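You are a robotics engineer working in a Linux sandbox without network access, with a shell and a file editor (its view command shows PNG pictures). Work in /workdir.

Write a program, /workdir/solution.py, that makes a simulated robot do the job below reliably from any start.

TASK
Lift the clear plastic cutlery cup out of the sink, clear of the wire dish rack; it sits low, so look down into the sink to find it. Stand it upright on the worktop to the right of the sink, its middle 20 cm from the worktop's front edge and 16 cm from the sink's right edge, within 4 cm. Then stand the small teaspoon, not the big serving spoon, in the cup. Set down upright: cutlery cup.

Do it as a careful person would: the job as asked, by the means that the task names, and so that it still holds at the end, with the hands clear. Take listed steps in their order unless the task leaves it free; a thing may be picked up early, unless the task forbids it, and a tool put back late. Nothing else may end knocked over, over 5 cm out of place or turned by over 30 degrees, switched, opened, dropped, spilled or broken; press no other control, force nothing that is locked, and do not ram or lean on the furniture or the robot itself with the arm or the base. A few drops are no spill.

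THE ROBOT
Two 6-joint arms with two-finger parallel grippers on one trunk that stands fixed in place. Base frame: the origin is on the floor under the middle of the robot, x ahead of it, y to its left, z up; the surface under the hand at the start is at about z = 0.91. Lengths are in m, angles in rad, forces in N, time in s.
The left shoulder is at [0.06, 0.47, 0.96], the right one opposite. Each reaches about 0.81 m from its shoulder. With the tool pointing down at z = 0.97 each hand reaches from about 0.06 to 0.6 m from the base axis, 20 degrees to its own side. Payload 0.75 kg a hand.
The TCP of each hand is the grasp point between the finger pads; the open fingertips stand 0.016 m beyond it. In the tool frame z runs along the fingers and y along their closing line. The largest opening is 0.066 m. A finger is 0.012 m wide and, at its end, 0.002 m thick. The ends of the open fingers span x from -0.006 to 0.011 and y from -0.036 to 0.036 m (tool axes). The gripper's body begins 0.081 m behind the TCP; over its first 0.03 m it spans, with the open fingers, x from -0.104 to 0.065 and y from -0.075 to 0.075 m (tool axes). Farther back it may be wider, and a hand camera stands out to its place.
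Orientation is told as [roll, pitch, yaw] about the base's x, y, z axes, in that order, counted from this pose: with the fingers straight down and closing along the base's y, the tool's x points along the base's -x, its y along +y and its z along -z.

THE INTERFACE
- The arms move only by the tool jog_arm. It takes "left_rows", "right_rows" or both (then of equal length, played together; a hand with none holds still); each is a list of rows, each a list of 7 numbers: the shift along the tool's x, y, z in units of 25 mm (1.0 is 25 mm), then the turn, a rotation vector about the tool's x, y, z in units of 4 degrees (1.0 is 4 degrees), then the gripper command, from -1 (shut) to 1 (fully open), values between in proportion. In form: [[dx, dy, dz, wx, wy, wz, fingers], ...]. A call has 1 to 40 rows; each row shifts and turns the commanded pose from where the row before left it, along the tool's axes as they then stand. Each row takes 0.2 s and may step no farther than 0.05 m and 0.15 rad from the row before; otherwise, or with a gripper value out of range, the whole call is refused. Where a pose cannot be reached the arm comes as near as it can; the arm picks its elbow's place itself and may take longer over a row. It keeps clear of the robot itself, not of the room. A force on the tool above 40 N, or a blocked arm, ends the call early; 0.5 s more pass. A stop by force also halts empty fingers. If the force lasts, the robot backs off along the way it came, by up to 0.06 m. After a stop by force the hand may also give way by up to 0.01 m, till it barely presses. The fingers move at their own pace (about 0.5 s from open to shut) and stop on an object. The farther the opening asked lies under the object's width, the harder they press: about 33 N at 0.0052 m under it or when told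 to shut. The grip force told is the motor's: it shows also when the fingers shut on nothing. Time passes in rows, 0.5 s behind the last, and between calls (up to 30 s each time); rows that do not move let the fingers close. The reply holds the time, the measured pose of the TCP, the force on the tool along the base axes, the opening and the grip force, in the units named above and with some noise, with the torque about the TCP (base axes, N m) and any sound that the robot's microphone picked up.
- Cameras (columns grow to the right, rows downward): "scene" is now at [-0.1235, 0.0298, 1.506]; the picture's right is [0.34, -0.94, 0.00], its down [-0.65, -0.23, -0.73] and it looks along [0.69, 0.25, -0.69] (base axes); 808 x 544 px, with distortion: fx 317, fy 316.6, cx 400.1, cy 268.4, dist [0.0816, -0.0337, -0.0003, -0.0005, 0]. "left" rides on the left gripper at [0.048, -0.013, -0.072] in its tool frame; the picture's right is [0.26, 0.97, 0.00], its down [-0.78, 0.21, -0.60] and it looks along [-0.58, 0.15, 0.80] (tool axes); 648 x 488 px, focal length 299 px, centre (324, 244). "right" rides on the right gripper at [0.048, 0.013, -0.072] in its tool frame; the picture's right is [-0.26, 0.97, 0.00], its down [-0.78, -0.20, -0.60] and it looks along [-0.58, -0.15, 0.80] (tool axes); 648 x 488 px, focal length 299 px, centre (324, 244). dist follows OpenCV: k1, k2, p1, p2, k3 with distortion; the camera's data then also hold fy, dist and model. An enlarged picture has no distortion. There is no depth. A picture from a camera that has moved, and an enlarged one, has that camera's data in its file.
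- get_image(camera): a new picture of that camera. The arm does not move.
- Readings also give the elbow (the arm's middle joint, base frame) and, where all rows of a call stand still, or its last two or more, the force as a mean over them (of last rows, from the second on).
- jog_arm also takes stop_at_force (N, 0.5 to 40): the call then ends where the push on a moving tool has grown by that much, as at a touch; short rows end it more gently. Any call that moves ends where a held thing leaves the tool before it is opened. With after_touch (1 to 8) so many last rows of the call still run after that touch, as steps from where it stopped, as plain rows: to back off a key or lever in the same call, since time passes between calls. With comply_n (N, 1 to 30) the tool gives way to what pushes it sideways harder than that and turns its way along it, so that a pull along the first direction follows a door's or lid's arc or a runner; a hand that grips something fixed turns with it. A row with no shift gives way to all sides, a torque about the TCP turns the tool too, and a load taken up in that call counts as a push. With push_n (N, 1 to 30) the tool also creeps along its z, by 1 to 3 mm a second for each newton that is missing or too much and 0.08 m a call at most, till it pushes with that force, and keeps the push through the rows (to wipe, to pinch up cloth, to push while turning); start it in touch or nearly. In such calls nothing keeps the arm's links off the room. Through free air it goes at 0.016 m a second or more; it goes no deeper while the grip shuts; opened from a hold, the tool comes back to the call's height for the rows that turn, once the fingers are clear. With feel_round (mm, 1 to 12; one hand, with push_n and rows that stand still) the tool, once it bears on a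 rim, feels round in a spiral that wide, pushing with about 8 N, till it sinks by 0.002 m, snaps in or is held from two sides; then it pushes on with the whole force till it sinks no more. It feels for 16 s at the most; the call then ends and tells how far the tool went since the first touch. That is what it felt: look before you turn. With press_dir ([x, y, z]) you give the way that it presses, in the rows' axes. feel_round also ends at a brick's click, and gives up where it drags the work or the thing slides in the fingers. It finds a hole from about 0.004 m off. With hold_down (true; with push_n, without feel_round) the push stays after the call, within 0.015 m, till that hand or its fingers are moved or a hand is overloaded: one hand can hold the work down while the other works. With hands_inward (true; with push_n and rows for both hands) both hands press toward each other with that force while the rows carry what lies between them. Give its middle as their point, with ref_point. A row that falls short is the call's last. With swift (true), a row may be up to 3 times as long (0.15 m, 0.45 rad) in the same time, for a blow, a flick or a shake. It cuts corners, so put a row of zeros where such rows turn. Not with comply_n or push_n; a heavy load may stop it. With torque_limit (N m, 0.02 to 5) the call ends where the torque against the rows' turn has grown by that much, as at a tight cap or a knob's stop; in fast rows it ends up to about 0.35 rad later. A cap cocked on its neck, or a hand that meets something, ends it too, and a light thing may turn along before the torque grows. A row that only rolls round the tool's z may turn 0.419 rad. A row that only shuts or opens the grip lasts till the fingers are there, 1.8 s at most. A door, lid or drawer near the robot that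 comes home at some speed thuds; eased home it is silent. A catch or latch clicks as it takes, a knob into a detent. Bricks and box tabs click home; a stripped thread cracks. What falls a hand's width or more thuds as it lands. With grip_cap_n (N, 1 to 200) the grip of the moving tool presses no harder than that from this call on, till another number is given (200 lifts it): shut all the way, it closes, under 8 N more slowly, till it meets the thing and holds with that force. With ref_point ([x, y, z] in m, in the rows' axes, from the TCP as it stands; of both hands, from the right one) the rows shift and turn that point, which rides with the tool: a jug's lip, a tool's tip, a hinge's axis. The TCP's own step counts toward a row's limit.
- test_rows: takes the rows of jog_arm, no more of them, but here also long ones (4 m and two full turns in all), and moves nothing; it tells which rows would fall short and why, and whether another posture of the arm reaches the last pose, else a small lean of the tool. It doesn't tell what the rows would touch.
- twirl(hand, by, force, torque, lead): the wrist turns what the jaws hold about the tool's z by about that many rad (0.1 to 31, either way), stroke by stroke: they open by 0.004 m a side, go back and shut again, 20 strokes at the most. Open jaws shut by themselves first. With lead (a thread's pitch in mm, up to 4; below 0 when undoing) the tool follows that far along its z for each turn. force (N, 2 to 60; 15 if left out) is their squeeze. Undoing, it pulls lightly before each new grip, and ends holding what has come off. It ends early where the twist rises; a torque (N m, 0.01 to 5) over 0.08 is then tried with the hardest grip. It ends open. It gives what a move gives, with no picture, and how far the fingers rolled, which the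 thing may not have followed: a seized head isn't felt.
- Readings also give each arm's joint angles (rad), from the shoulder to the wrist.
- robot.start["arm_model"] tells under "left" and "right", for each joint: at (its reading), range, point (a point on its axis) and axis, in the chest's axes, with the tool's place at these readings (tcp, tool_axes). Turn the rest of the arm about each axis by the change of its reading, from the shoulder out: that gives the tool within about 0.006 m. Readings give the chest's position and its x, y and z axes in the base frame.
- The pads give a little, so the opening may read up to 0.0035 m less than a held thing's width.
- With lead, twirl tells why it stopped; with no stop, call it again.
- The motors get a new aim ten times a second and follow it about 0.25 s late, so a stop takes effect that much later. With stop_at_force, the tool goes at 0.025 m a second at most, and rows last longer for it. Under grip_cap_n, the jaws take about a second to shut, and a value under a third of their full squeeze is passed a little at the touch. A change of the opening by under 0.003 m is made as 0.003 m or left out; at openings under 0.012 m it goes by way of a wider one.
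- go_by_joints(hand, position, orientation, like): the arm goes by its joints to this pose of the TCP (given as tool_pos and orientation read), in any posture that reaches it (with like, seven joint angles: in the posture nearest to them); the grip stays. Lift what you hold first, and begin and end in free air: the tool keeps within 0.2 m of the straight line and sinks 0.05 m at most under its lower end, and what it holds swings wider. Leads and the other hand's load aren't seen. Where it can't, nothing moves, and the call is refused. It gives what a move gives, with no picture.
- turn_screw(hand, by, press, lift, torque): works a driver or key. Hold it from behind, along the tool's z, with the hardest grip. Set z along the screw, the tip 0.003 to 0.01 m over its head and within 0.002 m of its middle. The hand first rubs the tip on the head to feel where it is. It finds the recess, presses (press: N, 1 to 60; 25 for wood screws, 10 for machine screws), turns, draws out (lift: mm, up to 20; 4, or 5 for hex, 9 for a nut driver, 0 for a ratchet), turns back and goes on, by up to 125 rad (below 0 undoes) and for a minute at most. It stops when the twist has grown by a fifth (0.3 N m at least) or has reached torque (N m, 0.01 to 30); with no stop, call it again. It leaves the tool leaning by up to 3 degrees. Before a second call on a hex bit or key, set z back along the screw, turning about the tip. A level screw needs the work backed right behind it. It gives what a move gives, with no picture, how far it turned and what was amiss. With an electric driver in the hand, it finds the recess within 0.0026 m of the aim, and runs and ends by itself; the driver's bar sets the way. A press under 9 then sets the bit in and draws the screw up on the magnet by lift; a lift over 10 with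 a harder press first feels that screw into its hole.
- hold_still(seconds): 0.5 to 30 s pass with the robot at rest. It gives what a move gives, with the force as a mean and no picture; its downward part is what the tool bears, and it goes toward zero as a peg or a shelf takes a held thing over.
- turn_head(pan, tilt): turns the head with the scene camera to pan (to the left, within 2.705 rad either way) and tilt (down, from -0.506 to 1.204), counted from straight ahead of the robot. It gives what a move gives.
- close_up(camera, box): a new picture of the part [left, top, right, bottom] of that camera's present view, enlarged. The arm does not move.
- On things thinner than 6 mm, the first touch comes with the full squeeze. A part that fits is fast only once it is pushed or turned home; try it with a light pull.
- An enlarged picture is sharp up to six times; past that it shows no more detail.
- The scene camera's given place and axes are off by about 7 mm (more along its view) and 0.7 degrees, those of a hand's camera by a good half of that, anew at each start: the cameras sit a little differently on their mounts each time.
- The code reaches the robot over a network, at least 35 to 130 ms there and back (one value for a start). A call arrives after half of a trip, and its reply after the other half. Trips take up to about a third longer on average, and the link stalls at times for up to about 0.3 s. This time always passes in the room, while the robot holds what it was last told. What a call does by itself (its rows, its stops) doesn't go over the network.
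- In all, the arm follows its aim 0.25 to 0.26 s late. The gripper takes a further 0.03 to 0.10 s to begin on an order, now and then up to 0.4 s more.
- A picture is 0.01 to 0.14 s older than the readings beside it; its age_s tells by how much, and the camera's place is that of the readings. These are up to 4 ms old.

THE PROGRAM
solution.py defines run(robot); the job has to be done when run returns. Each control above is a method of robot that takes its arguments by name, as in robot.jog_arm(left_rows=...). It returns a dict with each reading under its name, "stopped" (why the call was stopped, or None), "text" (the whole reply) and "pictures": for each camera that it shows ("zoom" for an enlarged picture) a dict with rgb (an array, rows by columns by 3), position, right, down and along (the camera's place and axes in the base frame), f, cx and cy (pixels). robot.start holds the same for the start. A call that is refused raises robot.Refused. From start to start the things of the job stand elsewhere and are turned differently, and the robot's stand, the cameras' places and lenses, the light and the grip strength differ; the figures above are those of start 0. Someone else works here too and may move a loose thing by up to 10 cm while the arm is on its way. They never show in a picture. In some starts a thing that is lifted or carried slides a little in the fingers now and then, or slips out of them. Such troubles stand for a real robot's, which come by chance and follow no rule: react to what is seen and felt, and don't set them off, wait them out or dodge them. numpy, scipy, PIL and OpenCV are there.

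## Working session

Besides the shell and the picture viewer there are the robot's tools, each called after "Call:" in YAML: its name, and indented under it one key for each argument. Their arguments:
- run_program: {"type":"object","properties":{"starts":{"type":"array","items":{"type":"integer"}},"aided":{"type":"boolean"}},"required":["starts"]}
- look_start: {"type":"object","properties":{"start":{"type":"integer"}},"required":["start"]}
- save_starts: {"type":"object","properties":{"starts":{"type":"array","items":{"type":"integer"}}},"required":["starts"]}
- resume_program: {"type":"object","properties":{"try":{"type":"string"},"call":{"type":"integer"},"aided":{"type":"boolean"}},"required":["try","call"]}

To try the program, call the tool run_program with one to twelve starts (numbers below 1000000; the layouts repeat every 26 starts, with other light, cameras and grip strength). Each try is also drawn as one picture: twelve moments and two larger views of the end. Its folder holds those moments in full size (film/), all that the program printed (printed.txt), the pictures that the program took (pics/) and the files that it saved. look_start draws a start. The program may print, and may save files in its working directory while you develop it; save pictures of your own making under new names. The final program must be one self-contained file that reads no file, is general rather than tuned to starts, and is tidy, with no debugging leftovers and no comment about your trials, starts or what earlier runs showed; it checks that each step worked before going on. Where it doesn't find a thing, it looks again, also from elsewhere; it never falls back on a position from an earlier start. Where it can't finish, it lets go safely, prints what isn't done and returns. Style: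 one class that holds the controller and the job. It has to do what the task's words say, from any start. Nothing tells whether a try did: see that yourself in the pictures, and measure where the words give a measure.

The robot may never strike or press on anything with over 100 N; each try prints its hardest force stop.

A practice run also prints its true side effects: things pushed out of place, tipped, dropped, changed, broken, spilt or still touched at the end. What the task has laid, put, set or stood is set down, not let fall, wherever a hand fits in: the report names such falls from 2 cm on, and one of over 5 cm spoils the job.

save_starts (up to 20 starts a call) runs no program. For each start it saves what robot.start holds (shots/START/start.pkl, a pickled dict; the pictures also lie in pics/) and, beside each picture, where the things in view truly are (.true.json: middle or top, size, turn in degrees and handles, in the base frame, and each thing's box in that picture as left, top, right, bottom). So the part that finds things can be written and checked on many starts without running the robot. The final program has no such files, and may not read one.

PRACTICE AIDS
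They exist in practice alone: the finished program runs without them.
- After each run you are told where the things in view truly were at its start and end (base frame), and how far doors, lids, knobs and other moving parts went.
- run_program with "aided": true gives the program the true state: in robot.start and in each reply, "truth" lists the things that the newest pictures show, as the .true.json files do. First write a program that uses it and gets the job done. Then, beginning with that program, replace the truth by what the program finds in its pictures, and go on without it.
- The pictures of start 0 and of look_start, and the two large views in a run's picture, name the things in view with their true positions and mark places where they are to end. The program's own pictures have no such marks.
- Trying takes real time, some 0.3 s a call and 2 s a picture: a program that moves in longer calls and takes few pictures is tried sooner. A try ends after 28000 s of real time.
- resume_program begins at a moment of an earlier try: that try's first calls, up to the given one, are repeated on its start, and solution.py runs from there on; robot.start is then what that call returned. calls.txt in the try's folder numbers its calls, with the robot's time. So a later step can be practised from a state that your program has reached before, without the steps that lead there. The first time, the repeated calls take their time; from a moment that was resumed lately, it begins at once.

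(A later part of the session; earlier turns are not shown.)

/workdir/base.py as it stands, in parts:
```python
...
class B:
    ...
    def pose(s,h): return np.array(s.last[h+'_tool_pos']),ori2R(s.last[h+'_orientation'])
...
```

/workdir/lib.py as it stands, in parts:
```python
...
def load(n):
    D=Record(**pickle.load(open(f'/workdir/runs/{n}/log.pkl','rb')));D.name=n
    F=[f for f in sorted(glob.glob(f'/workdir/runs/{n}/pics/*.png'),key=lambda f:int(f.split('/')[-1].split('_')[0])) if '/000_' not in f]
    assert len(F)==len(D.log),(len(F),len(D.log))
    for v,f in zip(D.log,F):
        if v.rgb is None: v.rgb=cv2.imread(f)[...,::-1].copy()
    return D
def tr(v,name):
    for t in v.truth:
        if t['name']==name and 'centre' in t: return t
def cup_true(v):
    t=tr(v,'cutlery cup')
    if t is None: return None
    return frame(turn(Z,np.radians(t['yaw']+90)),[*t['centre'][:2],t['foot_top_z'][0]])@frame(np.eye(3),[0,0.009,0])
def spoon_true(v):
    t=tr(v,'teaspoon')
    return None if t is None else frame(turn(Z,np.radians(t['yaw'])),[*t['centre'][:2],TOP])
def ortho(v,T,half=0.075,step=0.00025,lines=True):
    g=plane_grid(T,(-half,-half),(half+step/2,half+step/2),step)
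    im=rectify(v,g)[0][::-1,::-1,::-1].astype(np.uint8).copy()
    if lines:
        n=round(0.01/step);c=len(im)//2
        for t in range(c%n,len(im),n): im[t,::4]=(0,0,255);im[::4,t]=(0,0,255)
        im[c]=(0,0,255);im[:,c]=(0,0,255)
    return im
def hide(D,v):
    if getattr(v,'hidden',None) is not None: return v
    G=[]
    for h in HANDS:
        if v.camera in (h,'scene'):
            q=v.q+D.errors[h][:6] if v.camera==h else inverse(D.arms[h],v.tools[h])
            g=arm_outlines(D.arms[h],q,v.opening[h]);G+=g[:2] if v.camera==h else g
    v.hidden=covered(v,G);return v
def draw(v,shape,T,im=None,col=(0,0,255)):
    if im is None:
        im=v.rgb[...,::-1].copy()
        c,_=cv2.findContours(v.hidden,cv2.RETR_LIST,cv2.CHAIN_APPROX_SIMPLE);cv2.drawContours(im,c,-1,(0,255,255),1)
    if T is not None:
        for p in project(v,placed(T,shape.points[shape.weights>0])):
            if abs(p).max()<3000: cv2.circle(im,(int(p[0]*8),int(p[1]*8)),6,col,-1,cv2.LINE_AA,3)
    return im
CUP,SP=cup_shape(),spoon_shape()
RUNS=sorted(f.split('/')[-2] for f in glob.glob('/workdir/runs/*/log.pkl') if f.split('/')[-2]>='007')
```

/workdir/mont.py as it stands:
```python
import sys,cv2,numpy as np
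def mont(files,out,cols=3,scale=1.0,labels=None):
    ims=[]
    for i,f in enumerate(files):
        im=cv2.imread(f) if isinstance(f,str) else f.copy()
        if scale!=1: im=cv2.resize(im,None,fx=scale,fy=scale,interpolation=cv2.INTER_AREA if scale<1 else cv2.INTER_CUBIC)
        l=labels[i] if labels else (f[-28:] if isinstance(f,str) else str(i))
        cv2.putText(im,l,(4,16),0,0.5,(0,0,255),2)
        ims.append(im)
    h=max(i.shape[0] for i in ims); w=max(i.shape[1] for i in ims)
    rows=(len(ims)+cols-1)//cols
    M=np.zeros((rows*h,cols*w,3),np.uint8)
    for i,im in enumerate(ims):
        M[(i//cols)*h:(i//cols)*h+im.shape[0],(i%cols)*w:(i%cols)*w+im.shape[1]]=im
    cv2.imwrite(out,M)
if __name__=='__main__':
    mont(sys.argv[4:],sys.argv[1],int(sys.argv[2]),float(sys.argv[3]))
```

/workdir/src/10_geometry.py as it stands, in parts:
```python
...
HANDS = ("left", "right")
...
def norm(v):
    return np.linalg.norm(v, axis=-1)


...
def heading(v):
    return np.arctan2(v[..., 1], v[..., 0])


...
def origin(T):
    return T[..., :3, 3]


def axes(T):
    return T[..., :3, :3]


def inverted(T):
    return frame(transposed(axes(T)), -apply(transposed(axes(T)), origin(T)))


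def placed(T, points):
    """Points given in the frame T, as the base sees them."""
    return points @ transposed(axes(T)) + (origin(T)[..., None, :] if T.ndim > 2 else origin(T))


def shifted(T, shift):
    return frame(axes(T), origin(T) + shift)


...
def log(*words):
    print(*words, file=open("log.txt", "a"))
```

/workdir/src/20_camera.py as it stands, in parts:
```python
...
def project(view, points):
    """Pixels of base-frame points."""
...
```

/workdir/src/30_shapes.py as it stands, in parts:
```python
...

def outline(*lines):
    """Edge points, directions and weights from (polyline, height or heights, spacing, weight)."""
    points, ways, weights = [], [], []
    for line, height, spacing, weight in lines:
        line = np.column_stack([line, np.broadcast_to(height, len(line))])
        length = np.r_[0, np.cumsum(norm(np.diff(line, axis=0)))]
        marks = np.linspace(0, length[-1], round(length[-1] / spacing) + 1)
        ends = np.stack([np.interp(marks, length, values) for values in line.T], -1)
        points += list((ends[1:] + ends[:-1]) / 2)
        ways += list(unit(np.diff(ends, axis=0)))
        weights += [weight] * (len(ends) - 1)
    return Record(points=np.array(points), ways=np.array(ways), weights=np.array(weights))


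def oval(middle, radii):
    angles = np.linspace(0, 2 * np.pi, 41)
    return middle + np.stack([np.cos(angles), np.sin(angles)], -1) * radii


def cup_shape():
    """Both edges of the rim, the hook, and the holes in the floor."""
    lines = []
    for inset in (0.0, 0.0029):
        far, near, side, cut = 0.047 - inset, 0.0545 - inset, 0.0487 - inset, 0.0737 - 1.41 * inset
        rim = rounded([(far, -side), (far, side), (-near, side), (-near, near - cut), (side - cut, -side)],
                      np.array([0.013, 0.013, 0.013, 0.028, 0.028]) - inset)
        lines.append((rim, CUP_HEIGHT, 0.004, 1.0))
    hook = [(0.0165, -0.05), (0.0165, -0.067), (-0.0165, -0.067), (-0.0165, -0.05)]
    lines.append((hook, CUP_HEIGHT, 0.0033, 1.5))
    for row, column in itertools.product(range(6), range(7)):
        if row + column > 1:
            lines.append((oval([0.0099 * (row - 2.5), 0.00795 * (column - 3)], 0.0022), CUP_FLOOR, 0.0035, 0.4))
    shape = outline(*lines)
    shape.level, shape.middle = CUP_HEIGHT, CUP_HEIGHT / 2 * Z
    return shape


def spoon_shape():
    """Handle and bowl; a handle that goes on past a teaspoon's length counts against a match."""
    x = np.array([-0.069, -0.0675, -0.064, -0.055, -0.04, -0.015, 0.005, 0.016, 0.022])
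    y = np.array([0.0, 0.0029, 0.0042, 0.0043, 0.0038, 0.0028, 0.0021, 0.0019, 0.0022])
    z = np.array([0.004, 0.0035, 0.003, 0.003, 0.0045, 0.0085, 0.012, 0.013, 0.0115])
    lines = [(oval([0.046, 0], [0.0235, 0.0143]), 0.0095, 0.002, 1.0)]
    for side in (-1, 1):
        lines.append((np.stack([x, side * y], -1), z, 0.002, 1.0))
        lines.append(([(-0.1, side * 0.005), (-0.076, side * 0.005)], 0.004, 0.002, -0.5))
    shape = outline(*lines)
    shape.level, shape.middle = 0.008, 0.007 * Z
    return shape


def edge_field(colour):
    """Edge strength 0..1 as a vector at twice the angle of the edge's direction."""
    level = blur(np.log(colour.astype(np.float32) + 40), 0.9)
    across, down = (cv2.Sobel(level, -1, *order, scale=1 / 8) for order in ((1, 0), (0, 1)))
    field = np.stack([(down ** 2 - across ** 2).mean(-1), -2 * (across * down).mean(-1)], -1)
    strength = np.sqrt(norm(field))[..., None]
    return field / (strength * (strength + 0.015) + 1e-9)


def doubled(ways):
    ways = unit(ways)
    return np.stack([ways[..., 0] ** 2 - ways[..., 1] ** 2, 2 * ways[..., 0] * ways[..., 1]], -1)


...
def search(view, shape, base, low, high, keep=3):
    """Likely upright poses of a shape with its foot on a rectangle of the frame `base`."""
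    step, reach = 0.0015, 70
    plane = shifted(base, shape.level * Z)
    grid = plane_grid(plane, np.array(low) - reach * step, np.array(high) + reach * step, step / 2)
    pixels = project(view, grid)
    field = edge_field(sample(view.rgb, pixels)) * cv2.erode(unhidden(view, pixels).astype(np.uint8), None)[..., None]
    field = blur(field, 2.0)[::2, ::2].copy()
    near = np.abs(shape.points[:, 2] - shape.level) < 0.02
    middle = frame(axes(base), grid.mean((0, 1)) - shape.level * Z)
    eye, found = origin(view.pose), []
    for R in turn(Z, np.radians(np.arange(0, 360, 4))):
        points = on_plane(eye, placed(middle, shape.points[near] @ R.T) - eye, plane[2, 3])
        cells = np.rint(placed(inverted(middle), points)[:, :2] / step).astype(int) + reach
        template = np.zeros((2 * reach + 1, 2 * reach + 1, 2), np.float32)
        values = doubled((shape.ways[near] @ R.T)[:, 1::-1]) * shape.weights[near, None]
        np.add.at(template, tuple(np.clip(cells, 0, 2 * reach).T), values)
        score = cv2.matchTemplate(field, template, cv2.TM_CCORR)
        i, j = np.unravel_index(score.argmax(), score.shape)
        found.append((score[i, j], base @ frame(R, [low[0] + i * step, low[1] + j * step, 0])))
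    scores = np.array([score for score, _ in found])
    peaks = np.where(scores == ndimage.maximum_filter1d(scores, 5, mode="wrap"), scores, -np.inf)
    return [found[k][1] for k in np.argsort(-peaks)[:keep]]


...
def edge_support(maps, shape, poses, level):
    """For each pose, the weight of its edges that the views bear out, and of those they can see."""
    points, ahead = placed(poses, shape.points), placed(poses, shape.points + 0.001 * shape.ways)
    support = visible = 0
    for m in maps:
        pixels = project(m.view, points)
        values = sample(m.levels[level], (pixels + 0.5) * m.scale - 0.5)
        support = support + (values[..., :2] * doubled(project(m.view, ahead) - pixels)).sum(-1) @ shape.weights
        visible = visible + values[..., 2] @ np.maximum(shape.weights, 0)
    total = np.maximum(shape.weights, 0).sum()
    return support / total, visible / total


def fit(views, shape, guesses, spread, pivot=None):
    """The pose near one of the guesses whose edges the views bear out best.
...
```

```bash
cd /workdir && cat > t8.py <<'EOF'
from lib import *
r=np.radians
def err(T,f):
    if T is None: return 'none'
    d=inverted(T)@f.pose
    return '%s yaw%4.0f'%((origin(f.pose)-origin(T)).__mul__(1e3).round(0),np.degrees(heading(axes(d)[:,0])))
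for n in RUNS:
    D=load(n)
    for i,v in enumerate(D.log):
        if v.tag=='map':
            hide(D,v)
            for sh,T,nm in((CUP,cup_true(v),'cup'),(SP,spoon_true(v),'sp ')):
                if T is not None and nm=='cup' and T[2,3]<.85: T=None
                t=time.time()
                G=search(v,sh,D.sink,(D.edge+.02,-0.55),(0.25,0.05),keep=4)
                t1=time.time()-t
                F=[fit([v],sh,[g],np.array([.004,.004,.002,r(1),r(1),r(3)])) for g in G]
                F.sort(key=lambda f:-(f.support-.1*f.visible))
                print(n,i,nm,'%.1f'%(t1),err(T,F[0]),' '.join('%.2f/%.2f%s'%(f.quality,f.visible,'*' if T is not None and norm(origin(f.pose)-origin(T))<.015 and abs(heading(axes(inverted(T)@f.pose)[:,0]))<.2 else '') for f in F))
EOF
python t8.py
```

```text
007_start3 12 cup 1.0 none 0.33/1.00 0.30/1.00 0.30/1.00 0.27/1.00
007_start3 12 sp  0.9 [197. 218.  -1.] yaw  78 0.51/1.00 0.46/1.00 0.41/1.00 0.39/1.00
007_start3 25 cup 0.9 [-1.  4.  1.] yaw   1 0.53/1.00* 0.34/1.00 0.31/1.00 0.26/1.00
007_start3 25 sp  0.9 [197. 216.  -1.] yaw  79 0.50/1.00 0.45/1.00 0.45/1.00 0.39/1.00
007_start3 38 cup 1.0 [-0.  4.  0.] yaw   1 0.52/1.00* 0.34/1.00 0.33/1.00 0.25/1.00
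007_start3 38 sp  1.0 [ 67. 194.  -0.] yaw 111 0.51/1.00 0.43/1.00 0.42/1.00 0.40/1.00
007_start8 12 cup 0.9 none 0.32/1.00 0.30/1.00 0.28/1.00 0.27/1.00
007_start8 12 sp  0.9 [ 0. -4. -1.] yaw  -1 0.65/1.00* 0.47/1.00 0.47/1.00 0.47/1.00
007_start8 25 cup 1.0 [-2. -0.  0.] yaw  -0 0.52/1.00* 0.33/1.00 0.28/1.00 0.27/1.00
007_start8 25 sp  0.9 [ 0. -4. -1.] yaw  -0 0.65/1.00* 0.51/1.00 0.48/1.00 0.47/1.00
007_start8 38 cup 1.0 [-2.  0. -0.] yaw  -0 0.59/1.00* 0.42/1.00 0.32/1.00 0.31/1.00
007_start8 38 sp  1.0 [ 0. -4. -1.] yaw  -0 0.64/1.00* 0.50/1.00 0.49/1.00 0.47/1.00
007_start8 51 cup 1.0 [-3.  1.  0.] yaw  -0 0.53/1.00* 0.38/1.00 0.33/1.00 0.31/1.00
007_start8 51 sp  1.1 [275. 197.   0.] yaw  98 0.49/1.00 0.48/1.00 0.47/1.00 0.44/1.00
008_start1 12 cup 1.1 none 0.31/1.00 0.30/1.00 0.26/1.00 0.26/1.00
008_start1 12 sp  1.1 [ 4. -6. -1.] yaw  -2 0.69/1.00* 0.45/1.00 0.44/1.00 0.38/1.00
008_start1 19 cup 0.9 none 0.31/1.00 0.28/1.00 0.26/1.00 0.26/1.00
008_start1 19 sp  0.9 [ 4. -6. -1.] yaw  -2 0.69/1.00* 0.47/1.00 0.43/1.00 0.41/1.00
008_start1 26 cup 0.9 none 0.30/1.00 0.28/1.00 0.26/1.00 0.25/1.00
008_start1 26 sp  1.0 [ 4. -5.  0.] yaw  -5 0.58/1.00* 0.43/1.00 0.41/1.00 0.39/1.00
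008_start1 42 cup 1.0 [ 4. -0. -1.] yaw  -1 0.56/1.00* 0.39/1.00 0.31/1.00 0.27/1.00
008_start1 42 sp  0.9 [ 5. -4. -1.] yaw  -4 0.57/1.00* 0.44/1.00 0.38/1.00 0.30/1.00
008_start1 52 cup 0.9 [ 3. -2.  0.] yaw   0 0.57/1.00* 0.36/1.00 0.31/1.00 0.30/0.99
008_start1 52 sp  0.9 [  30. -377.    0.] yaw  15 0.46/1.00 0.40/1.00 0.40/1.00 0.37/1.00
008_start10 12 cup 0.8 none 0.34/1.00 0.33/1.00 0.31/1.00 0.31/1.00
008_start10 12 sp  0.7 [1. 2. 0.] yaw  -0 0.74/1.00* 0.50/1.00 0.45/1.00 0.45/1.00
008_start10 19 cup 0.7 none 0.34/1.00 0.33/1.00 0.29/1.00 0.24/1.00
008_start10 19 sp  0.7 [2. 2. 0.] yaw  -0 0.69/1.00* 0.48/1.00 0.46/1.00 0.43/1.00
008_start10 22 cup 0.7 none 0.35/1.00 0.32/1.00 0.26/1.00 0.25/1.00
008_start10 22 sp  0.7 [2. 2. 0.] yaw   0 0.64/1.00* 0.48/1.00 0.47/1.00 0.36/1.00
008_start10 38 cup 0.7 [-1.  5.  1.] yaw  -0 0.53/1.00* 0.34/1.00 0.34/1.00 0.24/1.00
008_start10 38 sp  0.7 [-0.  2.  0.] yaw  -0 0.71/1.00* 0.48/1.00 0.47/1.00 0.45/1.00
008_start10 48 cup 0.7 [-5.  5. -0.] yaw   1 0.47/1.00* 0.33/1.00 0.32/1.00 0.29/1.00
008_start10 48 sp  0.7 [-1.  2.  0.] yaw  -0 0.71/1.00* 0.50/1.00 0.47/1.00 0.39/1.00
008_start10 55 cup 0.7 [-4.  5. -1.] yaw   1 0.46/1.00* 0.34/1.00 0.32/1.00 0.29/1.00
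008_start10 55 sp  0.7 [-1.  2.  0.] yaw  -1 0.74/1.00* 0.47/1.00 0.46/1.00 0.46/1.00
008_start10 62 cup 0.7 [-5.  5. -0.] yaw   1 0.47/1.00* 0.34/1.00 0.33/1.00 0.29/1.00
008_start10 62 sp  0.7 [ 2.  2. -0.] yaw  -0 0.67/1.00* 0.46/1.00 0.45/1.00 0.44/1.00
008_start10 69 cup 0.7 [-5.  5. -0.] yaw   1 0.47/1.00* 0.35/1.00 0.33/1.00 0.30/1.00
008_start10 69 sp  0.7 [-1.  1. -1.] yaw  -2 0.64/1.00* 0.48/1.00 0.47/1.00 0.46/1.00
008_start10 81 cup 0.7 [-5.  5.  0.] yaw   1 0.47/1.00* 0.34/1.00 0.32/1.00 0.30/1.00
008_start10 81 sp  0.7 [-1.  1.  1.] yaw  -1 0.57/1.00* 0.47/1.00 0.47/1.00 0.44/1.00
008_start10 88 cup 0.7 [-5.  5.  0.] yaw   1 0.47/1.00* 0.33/1.00 0.33/1.00 0.30/1.00
008_start10 88 sp  0.7 [-5.  3. -0.] yaw  -3 0.59/1.00* 0.47/1.00 0.44/1.00 0.38/1.00
008_start18 12 cup 0.7 none 0.34/1.00 0.31/1.00 0.29/1.00 0.27/1.00
008_start18 12 sp  0.7 [-2. -2. -0.] yaw   1 0.77/1.00* 0.45/1.00 0.41/1.00 0.28/1.00
008_start18 24 cup 0.7 none 0.33/1.00 0.32/1.00 0.29/1.00 0.25/1.00
008_start18 24 sp  0.7 [-2. -1. -0.] yaw  -1 0.74/1.00* 0.48/1.00 0.43/1.00 0.41/1.00
008_start18 34 cup 0.7 [-0.  0.  0.] yaw   0 0.59/1.00* 0.34/1.00 0.32/1.00 0.32/1.00
008_start18 34 sp  0.7 [-2. -1. -0.] yaw  -1 0.75/1.00* 0.49/1.00 0.44/1.00 0.44/1.00
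008_start18 44 cup 0.7 [-5.  3.  0.] yaw  -0 0.54/1.00* 0.33/1.00 0.31/1.00 0.27/1.00
008_start18 44 sp  0.7 [-2. -1. -0.] yaw  -1 0.75/1.00* 0.50/1.00 0.43/1.00 0.43/1.00
008_start18 56 cup 0.7 [-4.  3.  0.] yaw  -0 0.54/1.00* 0.33/1.00 0.31/1.00 0.29/1.00
008_start18 56 sp  0.7 [ 55. 192.  -2.] yaw 168 0.51/1.00 0.43/1.00 0.41/1.00 0.29/1.00
008_start2 12 cup 0.7 none 0.28/1.00 0.27/1.00 0.27/1.00 0.27/0.92
008_start2 12 sp  0.7 [2. 1. 0.] yaw   1 0.59/1.00* 0.50/1.00 0.49/1.00 0.48/1.00
008_start2 24 cup 0.7 none 0.29/1.00 0.28/1.00 0.29/0.92 0.23/1.00
008_start2 24 sp  0.7 [ 6.  3. -0.] yaw  -0 0.67/1.00* 0.50/1.00 0.48/1.00 0.48/1.00
008_start2 34 cup 0.7 [2. 0. 1.] yaw   1 0.56/1.00* 0.26/1.00 0.25/1.00 0.25/1.00
008_start2 34 sp  0.7 [5. 3. 0.] yaw  -0 0.68/1.00* 0.48/1.00 0.44/1.00 0.37/1.00
008_start2 44 cup 0.7 [ 1. -3. -1.] yaw   1 0.41/1.00* 0.30/1.00 0.30/0.92 0.24/1.00
008_start2 44 sp  0.7 [ 6.  3. -0.] yaw  -0 0.67/1.00* 0.50/1.00 0.49/1.00 0.47/1.00
008_start2 47 cup 0.7 [ 1. -3. -1.] yaw   1 0.42/1.00* 0.32/0.92 0.28/1.00 0.27/1.00
008_start2 47 sp  0.7 [ 2.  0. -1.] yaw  -3 0.56/1.00* 0.50/1.00 0.49/1.00 0.48/1.00
008_start2 59 cup 0.7 [ 2. -3. -1.] yaw   1 0.40/1.00* 0.30/1.00 0.30/0.92 0.27/1.00
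008_start2 59 sp  0.7 [  6. 167.  -1.] yaw 177 0.49/1.00 0.49/1.00 0.49/1.00 0.43/1.00
008_start23 12 cup 0.7 none 0.34/1.00 0.33/1.00 0.28/1.00 0.27/1.00
008_start23 12 sp  0.7 [-8. -1. -0.] yaw   1 0.76/1.00* 0.47/1.00 0.43/1.00 0.34/1.00
008_start23 15 cup 0.7 none 0.35/1.00 0.32/1.00 0.30/1.00 0.26/1.00
008_start23 15 sp  0.7 [-7. -2. -0.] yaw   3 0.63/1.00* 0.47/1.00 0.46/1.00 0.36/1.00
008_start23 22 cup 0.7 none 0.34/1.00 0.33/1.00 0.29/1.00 0.27/1.00
008_start23 22 sp  0.7 [-8. -1.  0.] yaw  -1 0.75/1.00* 0.48/1.00 0.41/1.00 0.33/1.00
008_start23 43 cup 0.7 [-7.  1. -0.] yaw   1 0.59/1.00* 0.34/1.00 0.34/1.00 0.26/1.00
008_start23 43 sp  0.7 [-7. -2. -0.] yaw  -1 0.76/1.00* 0.48/1.00 0.44/1.00 0.32/1.00
008_start23 53 cup 0.7 [-12.   4.   1.] yaw   0 0.54/1.00* 0.36/1.00 0.32/1.00 0.28/1.00
008_start23 53 sp  0.7 [-7. -2. -0.] yaw  -1 0.77/1.00* 0.49/1.00 0.40/1.00 0.36/1.00
008_start23 65 cup 0.7 [-12.   3.   1.] yaw  -0 0.47/1.00* 0.35/1.00 0.29/1.00 0.28/1.00
008_start23 65 sp  0.7 [144. -20.  -0.] yaw  38 0.51/1.00 0.47/1.00 0.39/1.00 0.34/1.00
008_start5 12 cup 0.7 none 0.32/1.00 0.32/1.00 0.31/1.00 0.27/1.00
008_start5 12 sp  0.7 [-1. -3. -0.] yaw  -1 0.75/1.00* 0.50/1.00 0.45/1.00 0.33/1.00
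008_start5 22 cup 0.7 [-6.  1.  1.] yaw   0 0.57/1.00* 0.36/1.00 0.32/1.00 0.27/1.00
008_start5 22 sp  0.7 [-1. -3. -0.] yaw  -1 0.75/1.00* 0.53/1.00 0.45/1.00 0.34/1.00
008_start5 34 cup 0.7 [ 0.  3. -2.] yaw  -0 0.51/1.00* 0.32/1.00 0.31/1.00 0.31/1.00
008_start5 34 sp  0.7 [ 163. -361.    0.] yaw 130 0.50/1.00 0.38/1.00 0.34/1.00 0.29/1.00
008_start6 12 cup 0.7 none 0.28/1.00 0.27/1.00 0.26/1.00 0.25/1.00
008_start6 12 sp  0.7 [ 2. -2. -0.] yaw   0 0.74/1.00* 0.53/1.00 0.49/1.00 0.44/1.00
008_start6 15 cup 0.7 none 0.29/1.00 0.27/1.00 0.27/1.00 0.26/1.00
008_start6 15 sp  0.7 [ 4. -4. -1.] yaw   3 0.67/1.00* 0.51/1.00 0.47/1.00 0.43/1.00
008_start6 27 cup 0.7 none 0.29/1.00 0.28/1.00 0.27/1.00 0.25/1.00
008_start6 27 sp  0.7 [ 3. -1.  0.] yaw   0 0.59/1.00* 0.50/1.00 0.49/1.00 0.47/1.00
008_start6 37 cup 0.7 [ 4. -3. -0.] yaw   0 0.61/1.00* 0.32/1.00 0.28/1.00 0.28/1.00
008_start6 37 sp  0.7 [ 3. -1. -0.] yaw   1 0.61/1.00* 0.53/1.00 0.47/1.00 0.39/1.00
008_start6 47 cup 0.7 [-6. -3. -1.] yaw   0 0.54/1.00* 0.40/1.00 0.28/1.00 0.26/1.00
008_start6 47 sp  0.7 [ 3. -1. -0.] yaw   0 0.60/1.00* 0.48/1.00 0.47/1.00 0.45/1.00
008_start6 54 cup 0.7 [-6. -3. -1.] yaw   0 0.54/1.00* 0.38/1.00 0.30/1.00 0.26/1.00
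008_start6 54 sp  0.7 [ 4.  0. -1.] yaw  -5 0.57/1.00* 0.47/1.00 0.47/1.00 0.45/1.00
008_start6 61 cup 0.7 [-5. -3. -1.] yaw  -0 0.54/1.00* 0.39/1.00 0.31/1.00 0.26/1.00
008_start6 61 sp  0.7 [ 4. -1. -1.] yaw  -2 0.68/1.00* 0.49/1.00 0.46/1.00 0.45/1.00
008_start6 73 cup 0.7 [-5. -3. -1.] yaw   0 0.51/1.00* 0.36/1.00 0.29/1.00 0.27/1.00
008_start6 73 sp  0.7 [ 42. 179.   0.] yaw-145 0.48/1.00 0.47/1.00 0.45/1.00 0.43/1.00
008_start9 12 cup 0.7 none 0.35/1.00 0.32/1.00 0.30/1.00 0.26/1.00
008_start9 12 sp  0.7 [ 2. 10.  0.] yaw   0 0.59/1.00* 0.50/1.00 0.50/1.00 0.48/1.00
008_start9 24 cup 0.7 none 0.34/1.00 0.31/1.00 0.29/1.00 0.27/1.00
008_start9 24 sp  0.7 [246. 428.   2.] yaw -76 0.50/1.00 0.49/1.00 0.46/1.00 0.45/1.00
008_start9 34 cup 0.7 [-5. 14.  0.] yaw   2 0.44/1.00 0.34/1.00 0.33/1.00 0.30/1.00
008_start9 34 sp  0.7 [138. 393.  -2.] yaw-113 0.50/1.00 0.49/1.00 0.49/1.00* 0.47/1.00
008_start9 46 cup 0.7 [-2. 16. -1.] yaw   1 0.40/1.00 0.36/1.00 0.30/1.00 0.25/1.00
008_start9 46 sp  0.7 [176. 197.   1.] yaw -64 0.47/1.00 0.46/1.00 0.45/1.00 0.44/1.00
```

```bash
cd /workdir && cat > t9.py <<'EOF'
from lib import *
ims=[]
for n,i in (('007_start3',12),('008_start9',12),('008_start9',24),('008_start2',12),('008_start6',27),('008_start1',26)):
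    D=load(n);v=hide(D,D.log[i]);T=spoon_true(v)
    im=draw(v,SP,None)
    o=ortho(v,T,half=0.1,step=0.0007,lines=False);im[:len(o),:len(o)]=o
    ims.append(im)
mont(ims,'v/a.png',3,0.75)
EOF
python t9.py
```

```text
(no output)
```

View /workdir/v/a.png

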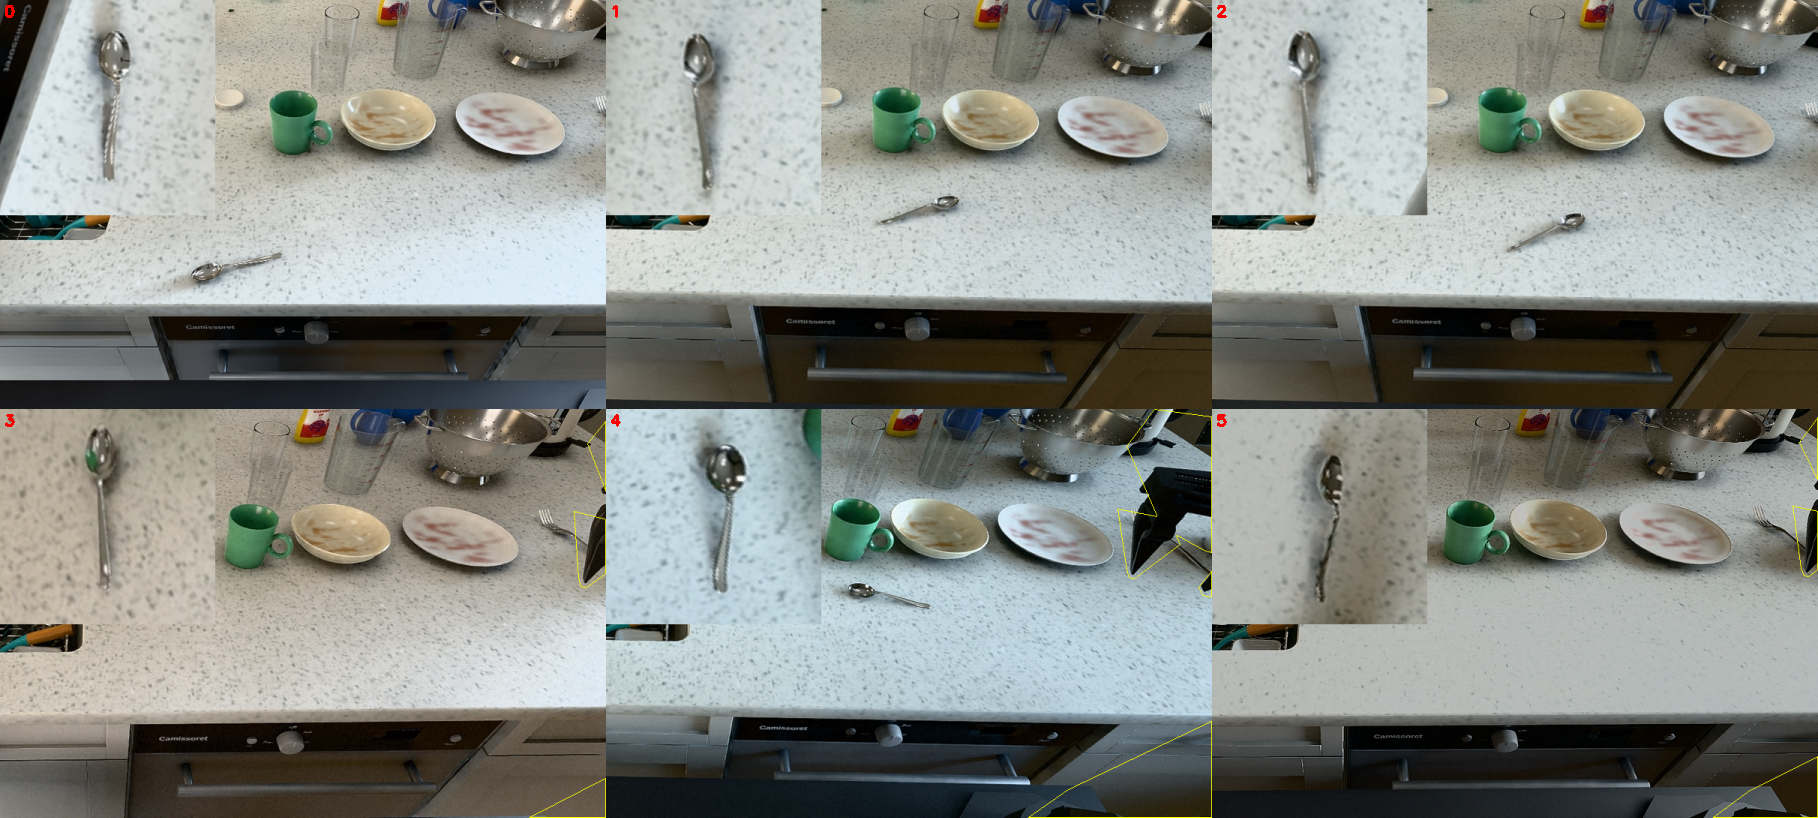

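```bash
cd /workdir && python - <<'EOF'
s=open('src/30_shapes.py').read()
s=s.replace('''def outline(*lines):
    """Edge points, directions and weights from (polyline, height or heights, spacing, weight)."""
    points, ways, weights = [], [], []
    for line, height, spacing, weight in lines:
''','''def outline(*lines):
    """Points, directions and weights from (polyline, heights, spacing, weight as an edge, weight as dark)."""
    points, ways, weights = [], [], []
    for line, height, spacing, *weight in lines:
''')
s=s.replace('''    return Record(points=np.array(points), ways=np.array(ways), weights=np.array(weights))
''','''    edges, shades = np.array(weights).T
    return Record(points=np.array(points), ways=np.array(ways), edges=edges, shades=shades)
''')
s=s.replace("0.004, 1.0))\n    hook","0.004, 1.0, 0))\n    hook").replace("0.0033, 1.5))","0.0033, 1.5, 0))").replace("0.0035, 0.4))","0.0035, 0.4, 0))")
s=s.replace('''    lines = [(oval([0.046, 0], [0.0235, 0.0143]), 0.0095, 0.002, 1.0)]
    for side in (-1, 1):
        lines.append((np.stack([x, side * y], -1), z, 0.002, 1.0))
        lines.append(([(-0.1, side * 0.005), (-0.076, side * 0.005)], 0.004, 0.002, -0.5))
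''','''    lines = [(oval([0.046, 0], np.array([0.0235, 0.0143]) + out), 0.0095, spacing, edge, dark)
             for out, spacing, edge, dark in ((0, 0.002, 1, 0), (-0.004, 0.004, 0, 2), (0.007, 0.0063, 0, -2))]
    lines += [(np.stack([x, 0 * y], -1), z, 0.003, 0, 3), ([(-0.1, 0), (-0.076, 0)], 0.004, 0.003, 0, -2)]
    for side in (-1, 1):
        lines.append((np.stack([x, side * y], -1), z, 0.002, 1, 0))
        lines.append((np.stack([x, side * (y + 0.007)], -1), z, 0.006, 0, -2.5))
''')
s=s.replace('''def edge_field(colour):
    """Edge strength 0..1 as a vector at twice the angle of the edge's direction."""
''','''def edge_field(colour):
    """Edge strength 0..1 as a vector at twice the edge's angle, and the darkness 0..1 of narrow things."""
''')
s=s.replace('''    return field / (strength * (strength + 0.015) + 1e-9)
''','''    dark = cv2.morphologyEx(level.mean(-1), cv2.MORPH_BLACKHAT, np.ones((61, 61), np.uint8))
    return np.dstack([field / (strength * (strength + 0.015) + 1e-9), np.minimum(dark / 0.5, 1)])
''')
s=s.replace("template = np.zeros((2 * reach + 1, 2 * reach + 1, 2), np.float32)","template = np.zeros((2 * reach + 1, 2 * reach + 1, 3), np.float32)")
s=s.replace("values = doubled((shape.ways[near] @ R.T)[:, 1::-1]) * shape.weights[near, None]","values = np.column_stack([doubled((shape.ways @ R.T)[:, 1::-1]) * shape.edges[:, None], shape.shades])[near]")
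s=s.replace('''        support = support + (values[..., :2] * doubled(project(m.view, ahead) - pixels)).sum(-1) @ shape.weights
        visible = visible + values[..., 2] @ np.maximum(shape.weights, 0)
    total = np.maximum(shape.weights, 0).sum()
    return support / total, visible / total
''','''        along = (values[..., :2] * doubled(project(m.view, ahead) - pixels)).sum(-1)
        support = support + along @ shape.edges + values[..., 2] @ shape.shades
        visible = visible + values[..., 3] @ shape.edges
    return support / shape.edges.sum(), visible / shape.edges.sum()
''')
open('src/30_shapes.py','w').write(s)
s=open('lib.py').read().replace('shape.weights>0','shape.edges>0');open('lib.py','w').write(s)
EOF
cat > t8.py <<'EOF'
from lib import *
r=np.radians
print(SP.shades.sum(),SP.shades[SP.shades>0].sum(),SP.edges.sum(),len(SP.points))
for n in RUNS:
    D=load(n);o=[]
    for i,v in enumerate(D.log):
        if v.tag=='map':
            hide(D,v);T=spoon_true(v);t=tr(v,'teaspoon')
            G=search(v,SP,D.sink,(D.edge+.02,-0.55),(0.25,0.05),keep=4)
            F=[fit([v],SP,[g],np.array([.004,.004,.002,r(1),r(1),r(3)])) for g in G]
            good=[f.quality for f in F if norm(origin(f.pose)-origin(T))<.02 and abs(heading(axes(inverted(T)@f.pose)[:,0]))<.2]
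            bad=[f.quality for f in F if f.quality not in good]
            o.append('%s%.2f/%.2f'%('IN' if t['tilt']>60 else '',max(good+[0]),max(bad+[0])))
    print(n,' '.join(o))
EOF
python t8.py
```

```text
-7.0 141.0 154.0 275
007_start3 0.92/0.75 0.93/0.73 IN0.00/0.77
007_start8 0.95/0.82 0.94/0.82 0.94/0.82 IN0.00/0.81
008_start1 1.19/0.86 1.19/0.86 1.00/0.81 0.91/0.73 0.00/0.69
008_start10 1.34/0.86 1.35/0.85 1.31/0.86 1.35/0.86 1.36/0.88 1.38/0.85 1.31/0.85 1.19/1.05 1.15/0.88 1.18/0.88
008_start18 1.39/0.83 1.39/0.86 1.40/0.86 1.40/0.87 IN0.00/0.75
008_start2 1.00/0.89 1.10/0.90 1.11/0.72 1.06/0.90 0.87/0.90 IN0.00/0.87
008_start23 1.32/0.93 1.17/0.88 1.45/0.78 1.36/0.90 1.38/0.91 IN0.00/0.82
008_start5 1.29/0.81 1.29/0.81 IN0.00/0.71
008_start6 1.29/0.85 1.12/0.82 0.94/0.84 0.95/0.72 0.94/0.79 0.98/0.80 1.12/0.78 IN0.00/0.81
008_start9 1.06/0.81 0.93/0.84 0.91/0.84 IN0.00/0.83
```

```bash
cd /workdir && cat > t9.py <<'EOF'
from lib import *
r=np.radians
ims=[]
for n,i in (('007_start3',12),('008_start9',24),('008_start2',47),('008_start1',52),('008_start10',69),('008_start23',65)):
    D=load(n);v=hide(D,D.log[i]);T=spoon_true(v)
    G=search(v,SP,D.sink,(D.edge+.02,-0.55),(0.25,0.05),keep=6)
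    F=[fit([v],SP,[g],np.array([.004,.004,.002,r(1),r(1),r(3)])) for g in G]
    im=None
    for f in F:
        im=draw(v,SP,f.pose,im);p=project(v,origin(f.pose));cv2.putText(im,'%.2f'%f.quality,(int(p[0]),int(p[1])),0,0.7,(255,255,0),2)
    ims.append(im)
mont(ims,'v/a.png',3,0.75)
EOF
python t9.py
```

```text
(no output)
```

View /workdir/v/a.png

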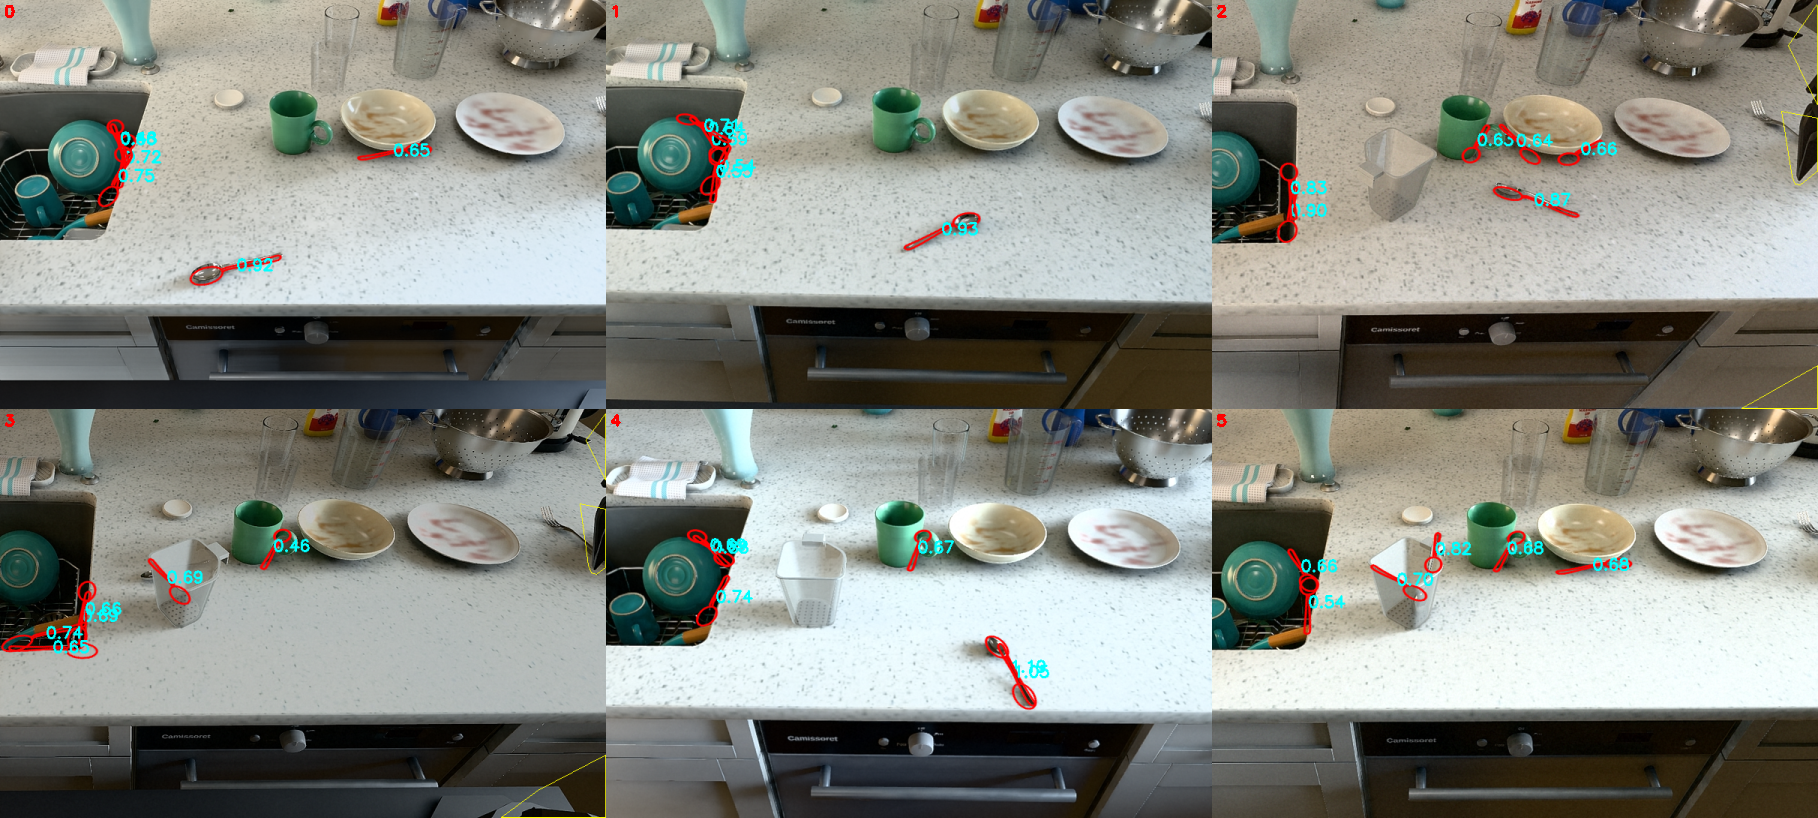

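```bash
cd /workdir && for n in 007_start3 007_start8 008_start1 008_start2 008_start6 008_start9 008_start10 008_start18 008_start23; do echo == $n; grep -B4 -A3 "left the tool" runs/$n/log.txt | cut -c1-260; done; grep -n -i "left the" runs/008_start*/calls.txt | head; head -c 600 runs/008_start6/calls.txt
```

```text
== 007_start3
== 007_start8
== 008_start1
== 008_start2
== 008_start6
  spoon hover  t215 open 0.0659 (array([0., 0., 0.]), 73.0, 'tilt', 13, 0, [0.907, 0.928])
   mv True [-0.2  0.9  5.5] [-2.8, 0.3, 14.2]
  spoon shut   t224 open 0.0070 (array([-1.,  1.,  0.]), 71.0, 'tilt', 4, 0, [0.909, 0.925])
  spoon up     t227 open 0.0070 (array([ -2.,   0., -12.]), 71.0, 'tilt', 18, 1, [0.905, 0.964])
STOPPED stopped in row 5 (right hand): the held thing left the tool; the commanded pose is now the measured one
LOST
[{'name': 'cutlery cup', 'centre': [0.457, -0.176, 0.964], 'size': [0.115, 0.097, 0.108], 'yaw': 91.0, 'tilt': 0, 'foot_top_z': [0.91, 1.018]}, {'name': 'teaspoon', 'centre': [0.465, -0.378, 0.917], 'size': [0.14, 0.029, 0.014], 'yaw': 71.0, 'tilt': 18, 'foot_
SPOON right 0.6 True [ 0.71  0.   -0.71] [-0.049  0.     0.017] [ 0.455 -0.185  0.986]
  spoon hover  t244 open 0.0659 (array([0., 0., 0.]), 71.0, 'tilt', 18, 0, [0.906, 0.929])
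   mv True [ 1.7 -0.   5.6] [4.2, -7.2, 14.6]
  spoon shut   t252 open 0.0070 (array([0., 0., 0.]), 72.0, 'tilt', 15, 0, [0.906, 0.928])
  spoon up     t255 open 0.0070 (array([ 1., -0.,  1.]), 72.0, 'tilt', 15, 1, [0.937, 0.961])
STOPPED stopped in row 6 (right hand): the held thing left the tool; the commanded pose is now the measured one
LOST
[{'name': 'cutlery cup', 'centre': [0.457, -0.176, 0.964], 'size': [0.115, 0.097, 0.108], 'yaw': 91.0, 'tilt': 0, 'foot_top_z': [0.91, 1.018]}, {'name': 'teaspoon', 'centre': [0.463, -0.381, 0.917], 'size': [0.14, 0.029, 0.014], 'yaw': 101.0, 'tilt': 18, 'foot
SPOON right 0.6 True [ 0.71  0.   -0.71] [-0.049  0.     0.017] [ 0.455 -0.185  0.986]
== 008_start9
== 008_start10
== 008_start18
== 008_start23
   mv True [-0.2  1.4  2.2] [9.1, 7.2, 13.2]
  spoon shut   t92 open 0.0059 (array([ 1., -3.,  0.]), -150.0, 'tilt', 6, 0, [0.908, 0.926])
   mv True [ -2.   -1.1 -10. ] [-2.7, -1.7, -8.8]
  spoon up     t95 open 0.0059 (array([ 2., -3.,  1.]), -151.0, 'tilt', 6, 2, [0.933, 0.952])
STOPPED stopped in row 8 (right hand): the held thing left the tool; the commanded pose is now the measured one
LOST
[{'name': 'cutlery cup', 'centre': [0.568, 0.262, 0.709], 'size': [0.115, 0.097, 0.108], 'yaw': -95.0, 'tilt': 0, 'foot_top_z': [0.655, 0.764]}, {'name': 'teaspoon', 'centre': [0.496, -0.083, 0.917], 'size': [0.14, 0.029, 0.014], 'yaw': -174.0, 'tilt': 18, 'fo
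SPOON right 0.42 False [-0.5   0.   -0.87] [-0.029  0.     0.015] [ 0.432 -0.147  0.91 ]
1 3.6 s jog_arm
2 6.5 s jog_arm
3 7.6 s turn_head
4 7.7 s get_image
5 8.1 s close_up
6 8.3 s close_up
7 11.0 s jog_arm
8 12.1 s hold_still
9 12.2 s get_image
10 15.3 s jog_arm
11 16.4 s hold_still
12 16.5 s get_image
13 18.0 s jog_arm
14 19.1 s hold_still
15 19.2 s get_image
16 20.7 s jog_arm
17 21.8 s hold_still
18 21.9 s get_image
19 26.9 s jog_arm
20 32.5 s jog_arm
21 33.6 s hold_still
22 33.7 s get_image
23 38.7 s jog_arm
24 39.8 s hold_still
25 40.0 s get_image
26 43.0 s jog_arm
27 44.1 s hold_still
28 44.2 s get_image
29 47.8 s jog_arm
30 48.9 s hold_still
31 49.0 s get_image
32 53.4 s jgrep: runs/007_start3/log.txt: No such file or directory
grep: runs/007_start8/log.txt: No such file or directory
```

```bash
cd /workdir && cat > t10.py <<'EOF'
from lib import *
r=np.radians
for n in RUNS:
    D=load(n)
    for i,v in enumerate(D.log):
        if v.camera in HANDS and v.tag in('cup up','cup over'):
            hide(D,v);t=tr(v,'cutlery cup');E=v.expect
            if t is None: print(n,i,'no truth');continue
            tool=v.tools[v.camera];piv=origin(inverted(E)@tool)
            f=fit([v],CUP,[E,shifted(E,-0.012*Z)],np.array([.004,.004,.005,r(3),r(3),r(2)]),piv)
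            c=lambda T:((np.array(t['centre'])-placed(T,np.array([-.003,-.009,.054])))*1e3).round()
            print(n[4:],i,v.tag[4:],'q%.2f v%.2f'%(f.quality,f.visible),'exp',c(E),'fit',c(f.pose),'tilt',t['tilt'],round(np.degrees(np.arccos(f.pose[2,2])),1),'|',round(np.degrees(np.arccos(min(1,E[2,2]))),1))
EOF
python t10.py
```

```text
start3 17 up q0.70 v0.41 exp [ 3. -1.  1.] fit [ 1. -2.  2.] tilt 2 2.4 | 1.8
start3 19 over q0.56 v0.46 exp [  1.  -5. -15.] fit [-6. -5.  1.] tilt 3 3.1 | 0.7
start8 17 up q0.65 v0.35 exp [3. 2. 2.] fit [-3.  2. -2.] tilt 0 1.8 | 0.5
start8 19 over q0.41 v0.38 exp [4. 8. 5.] fit [-2.  1.  3.] tilt 2 5.0 | 0.8
start8 30 up q0.12 v0.30 exp [ -3. -61. -28.] fit [ -8. -57. -24.] tilt 0 4.8 | 1.3
start8 32 over q0.09 v0.26 exp [-106.   36.  -29.] fit [-107.   38.  -32.] tilt 0 3.2 | 0.4
start1 36 up q0.47 v0.34 exp [5. 4. 1.] fit [-9.  5. -1.] tilt 1 0.8 | 0.6
start1 37 over q0.37 v0.31 exp [ 4. 15.  4.] fit [-6.  6.  1.] tilt 1 3.8 | 0.5
start1 46 up q0.32 v0.30 exp [-2.  5.  2.] fit [-2.  5.  7.] tilt 0 5.2 | 1.0
start1 47 over q0.37 v0.31 exp [-1.  4. -1.] fit [-4.  6.  2.] tilt 1 0.9 | 0.1
start10 32 up q0.62 v0.29 exp [ 2. -5. -4.] fit [-1. -3.  1.] tilt 2 0.7 | 0.4
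start10 33 over q0.61 v0.32 exp [ 4. -4. -1.] fit [-0. -4.  1.] tilt 2 2.1 | 0.1
start10 42 up q0.42 v0.20 exp [-3. -3.  3.] fit [-0. -3.  2.] tilt 2 1.1 | 0.4
start10 43 over q0.52 v0.19 exp [ 0. -5. -5.] fit [ 2. -2. -0.] tilt 3 2.1 | 0.5
start18 28 up q0.70 v0.35 exp [ 4. -1.  2.] fit [-1. -0.  1.] tilt 1 0.7 | 0.8
start18 29 over q0.60 v0.36 exp [ 6. -1. -1.] fit [ 0. -1.  0.] tilt 1 0.4 | 0.1
start18 38 up q0.00 v0.00 exp [1. 0. 2.] fit [ 2. -1. -1.] tilt 3 2.6 | 1.5
start18 39 over q0.49 v0.07 exp [ 2.  0. -1.] fit [ 2. -2. 11.] tilt 2 5.3 | 0.6
start2 28 up q0.58 v0.40 exp [ 2. -4. -0.] fit [-1. -4. -1.] tilt 1 0.8 | 0.4
start2 29 over q0.59 v0.40 exp [-1. -3.  0.] fit [-3. -2.  1.] tilt 1 0.7 | 0.2
start2 38 up q0.45 v0.14 exp [-3.  2.  2.] fit [-4. -1. -0.] tilt 3 0.9 | 0.9
start2 39 over q0.50 v0.15 exp [ 2. -3. -0.] fit [-1. -0.  1.] tilt 3 3.1 | 0.5
start23 37 up q0.74 v0.28 exp [ 4. -2. -6.] fit [ 6. -0.  3.] tilt 1 0.8 | 0.7
start23 38 over q0.59 v0.28 exp [ 6. -2. -0.] fit [ 7. -0.  1.] tilt 1 0.9 | 0.0
start23 47 up q0.09 v0.06 exp [ 8. -1. -2.] fit [ 9. -1. 10.] tilt 3 0.7 | 0.8
start23 48 over q0.24 v0.04 exp [11. -1.  0.] fit [11. -1. 10.] tilt 3 3.2 | 0.5
start5 16 up q0.58 v0.13 exp [5. 1. 2.] fit [-0.  1.  1.] tilt 1 3.0 | 0.3
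start5 17 over q0.54 v0.15 exp [ 4.  9. -0.] fit [2. 2. 1.] tilt 1 1.7 | 0.1
start6 31 up q0.56 v0.32 exp [ 2. -2. -4.] fit [-1. -1.  3.] tilt 2 0.2 | 0.7
start6 32 over q0.44 v0.34 exp [ 0. -1.  1.] fit [-3.  2.  7.] tilt 2 1.2 | 0.0
start6 41 up q0.49 v0.29 exp [-7.  6. -4.] fit [-4.  6.  1.] tilt 4 1.8 | 0.7
start6 42 over q0.55 v0.32 exp [-0.  1. -3.] fit [-2.  4.  2.] tilt 3 1.9 | 0.5
start9 28 up q0.53 v0.19 exp [-1. -9.  7.] fit [  2. -12.  11.] tilt 1 2.0 | 0.5
start9 29 over q0.37 v0.26 exp [ -1. -16.  -1.] fit [  0. -19. -11.] tilt 1 3.6 | 0.4
```

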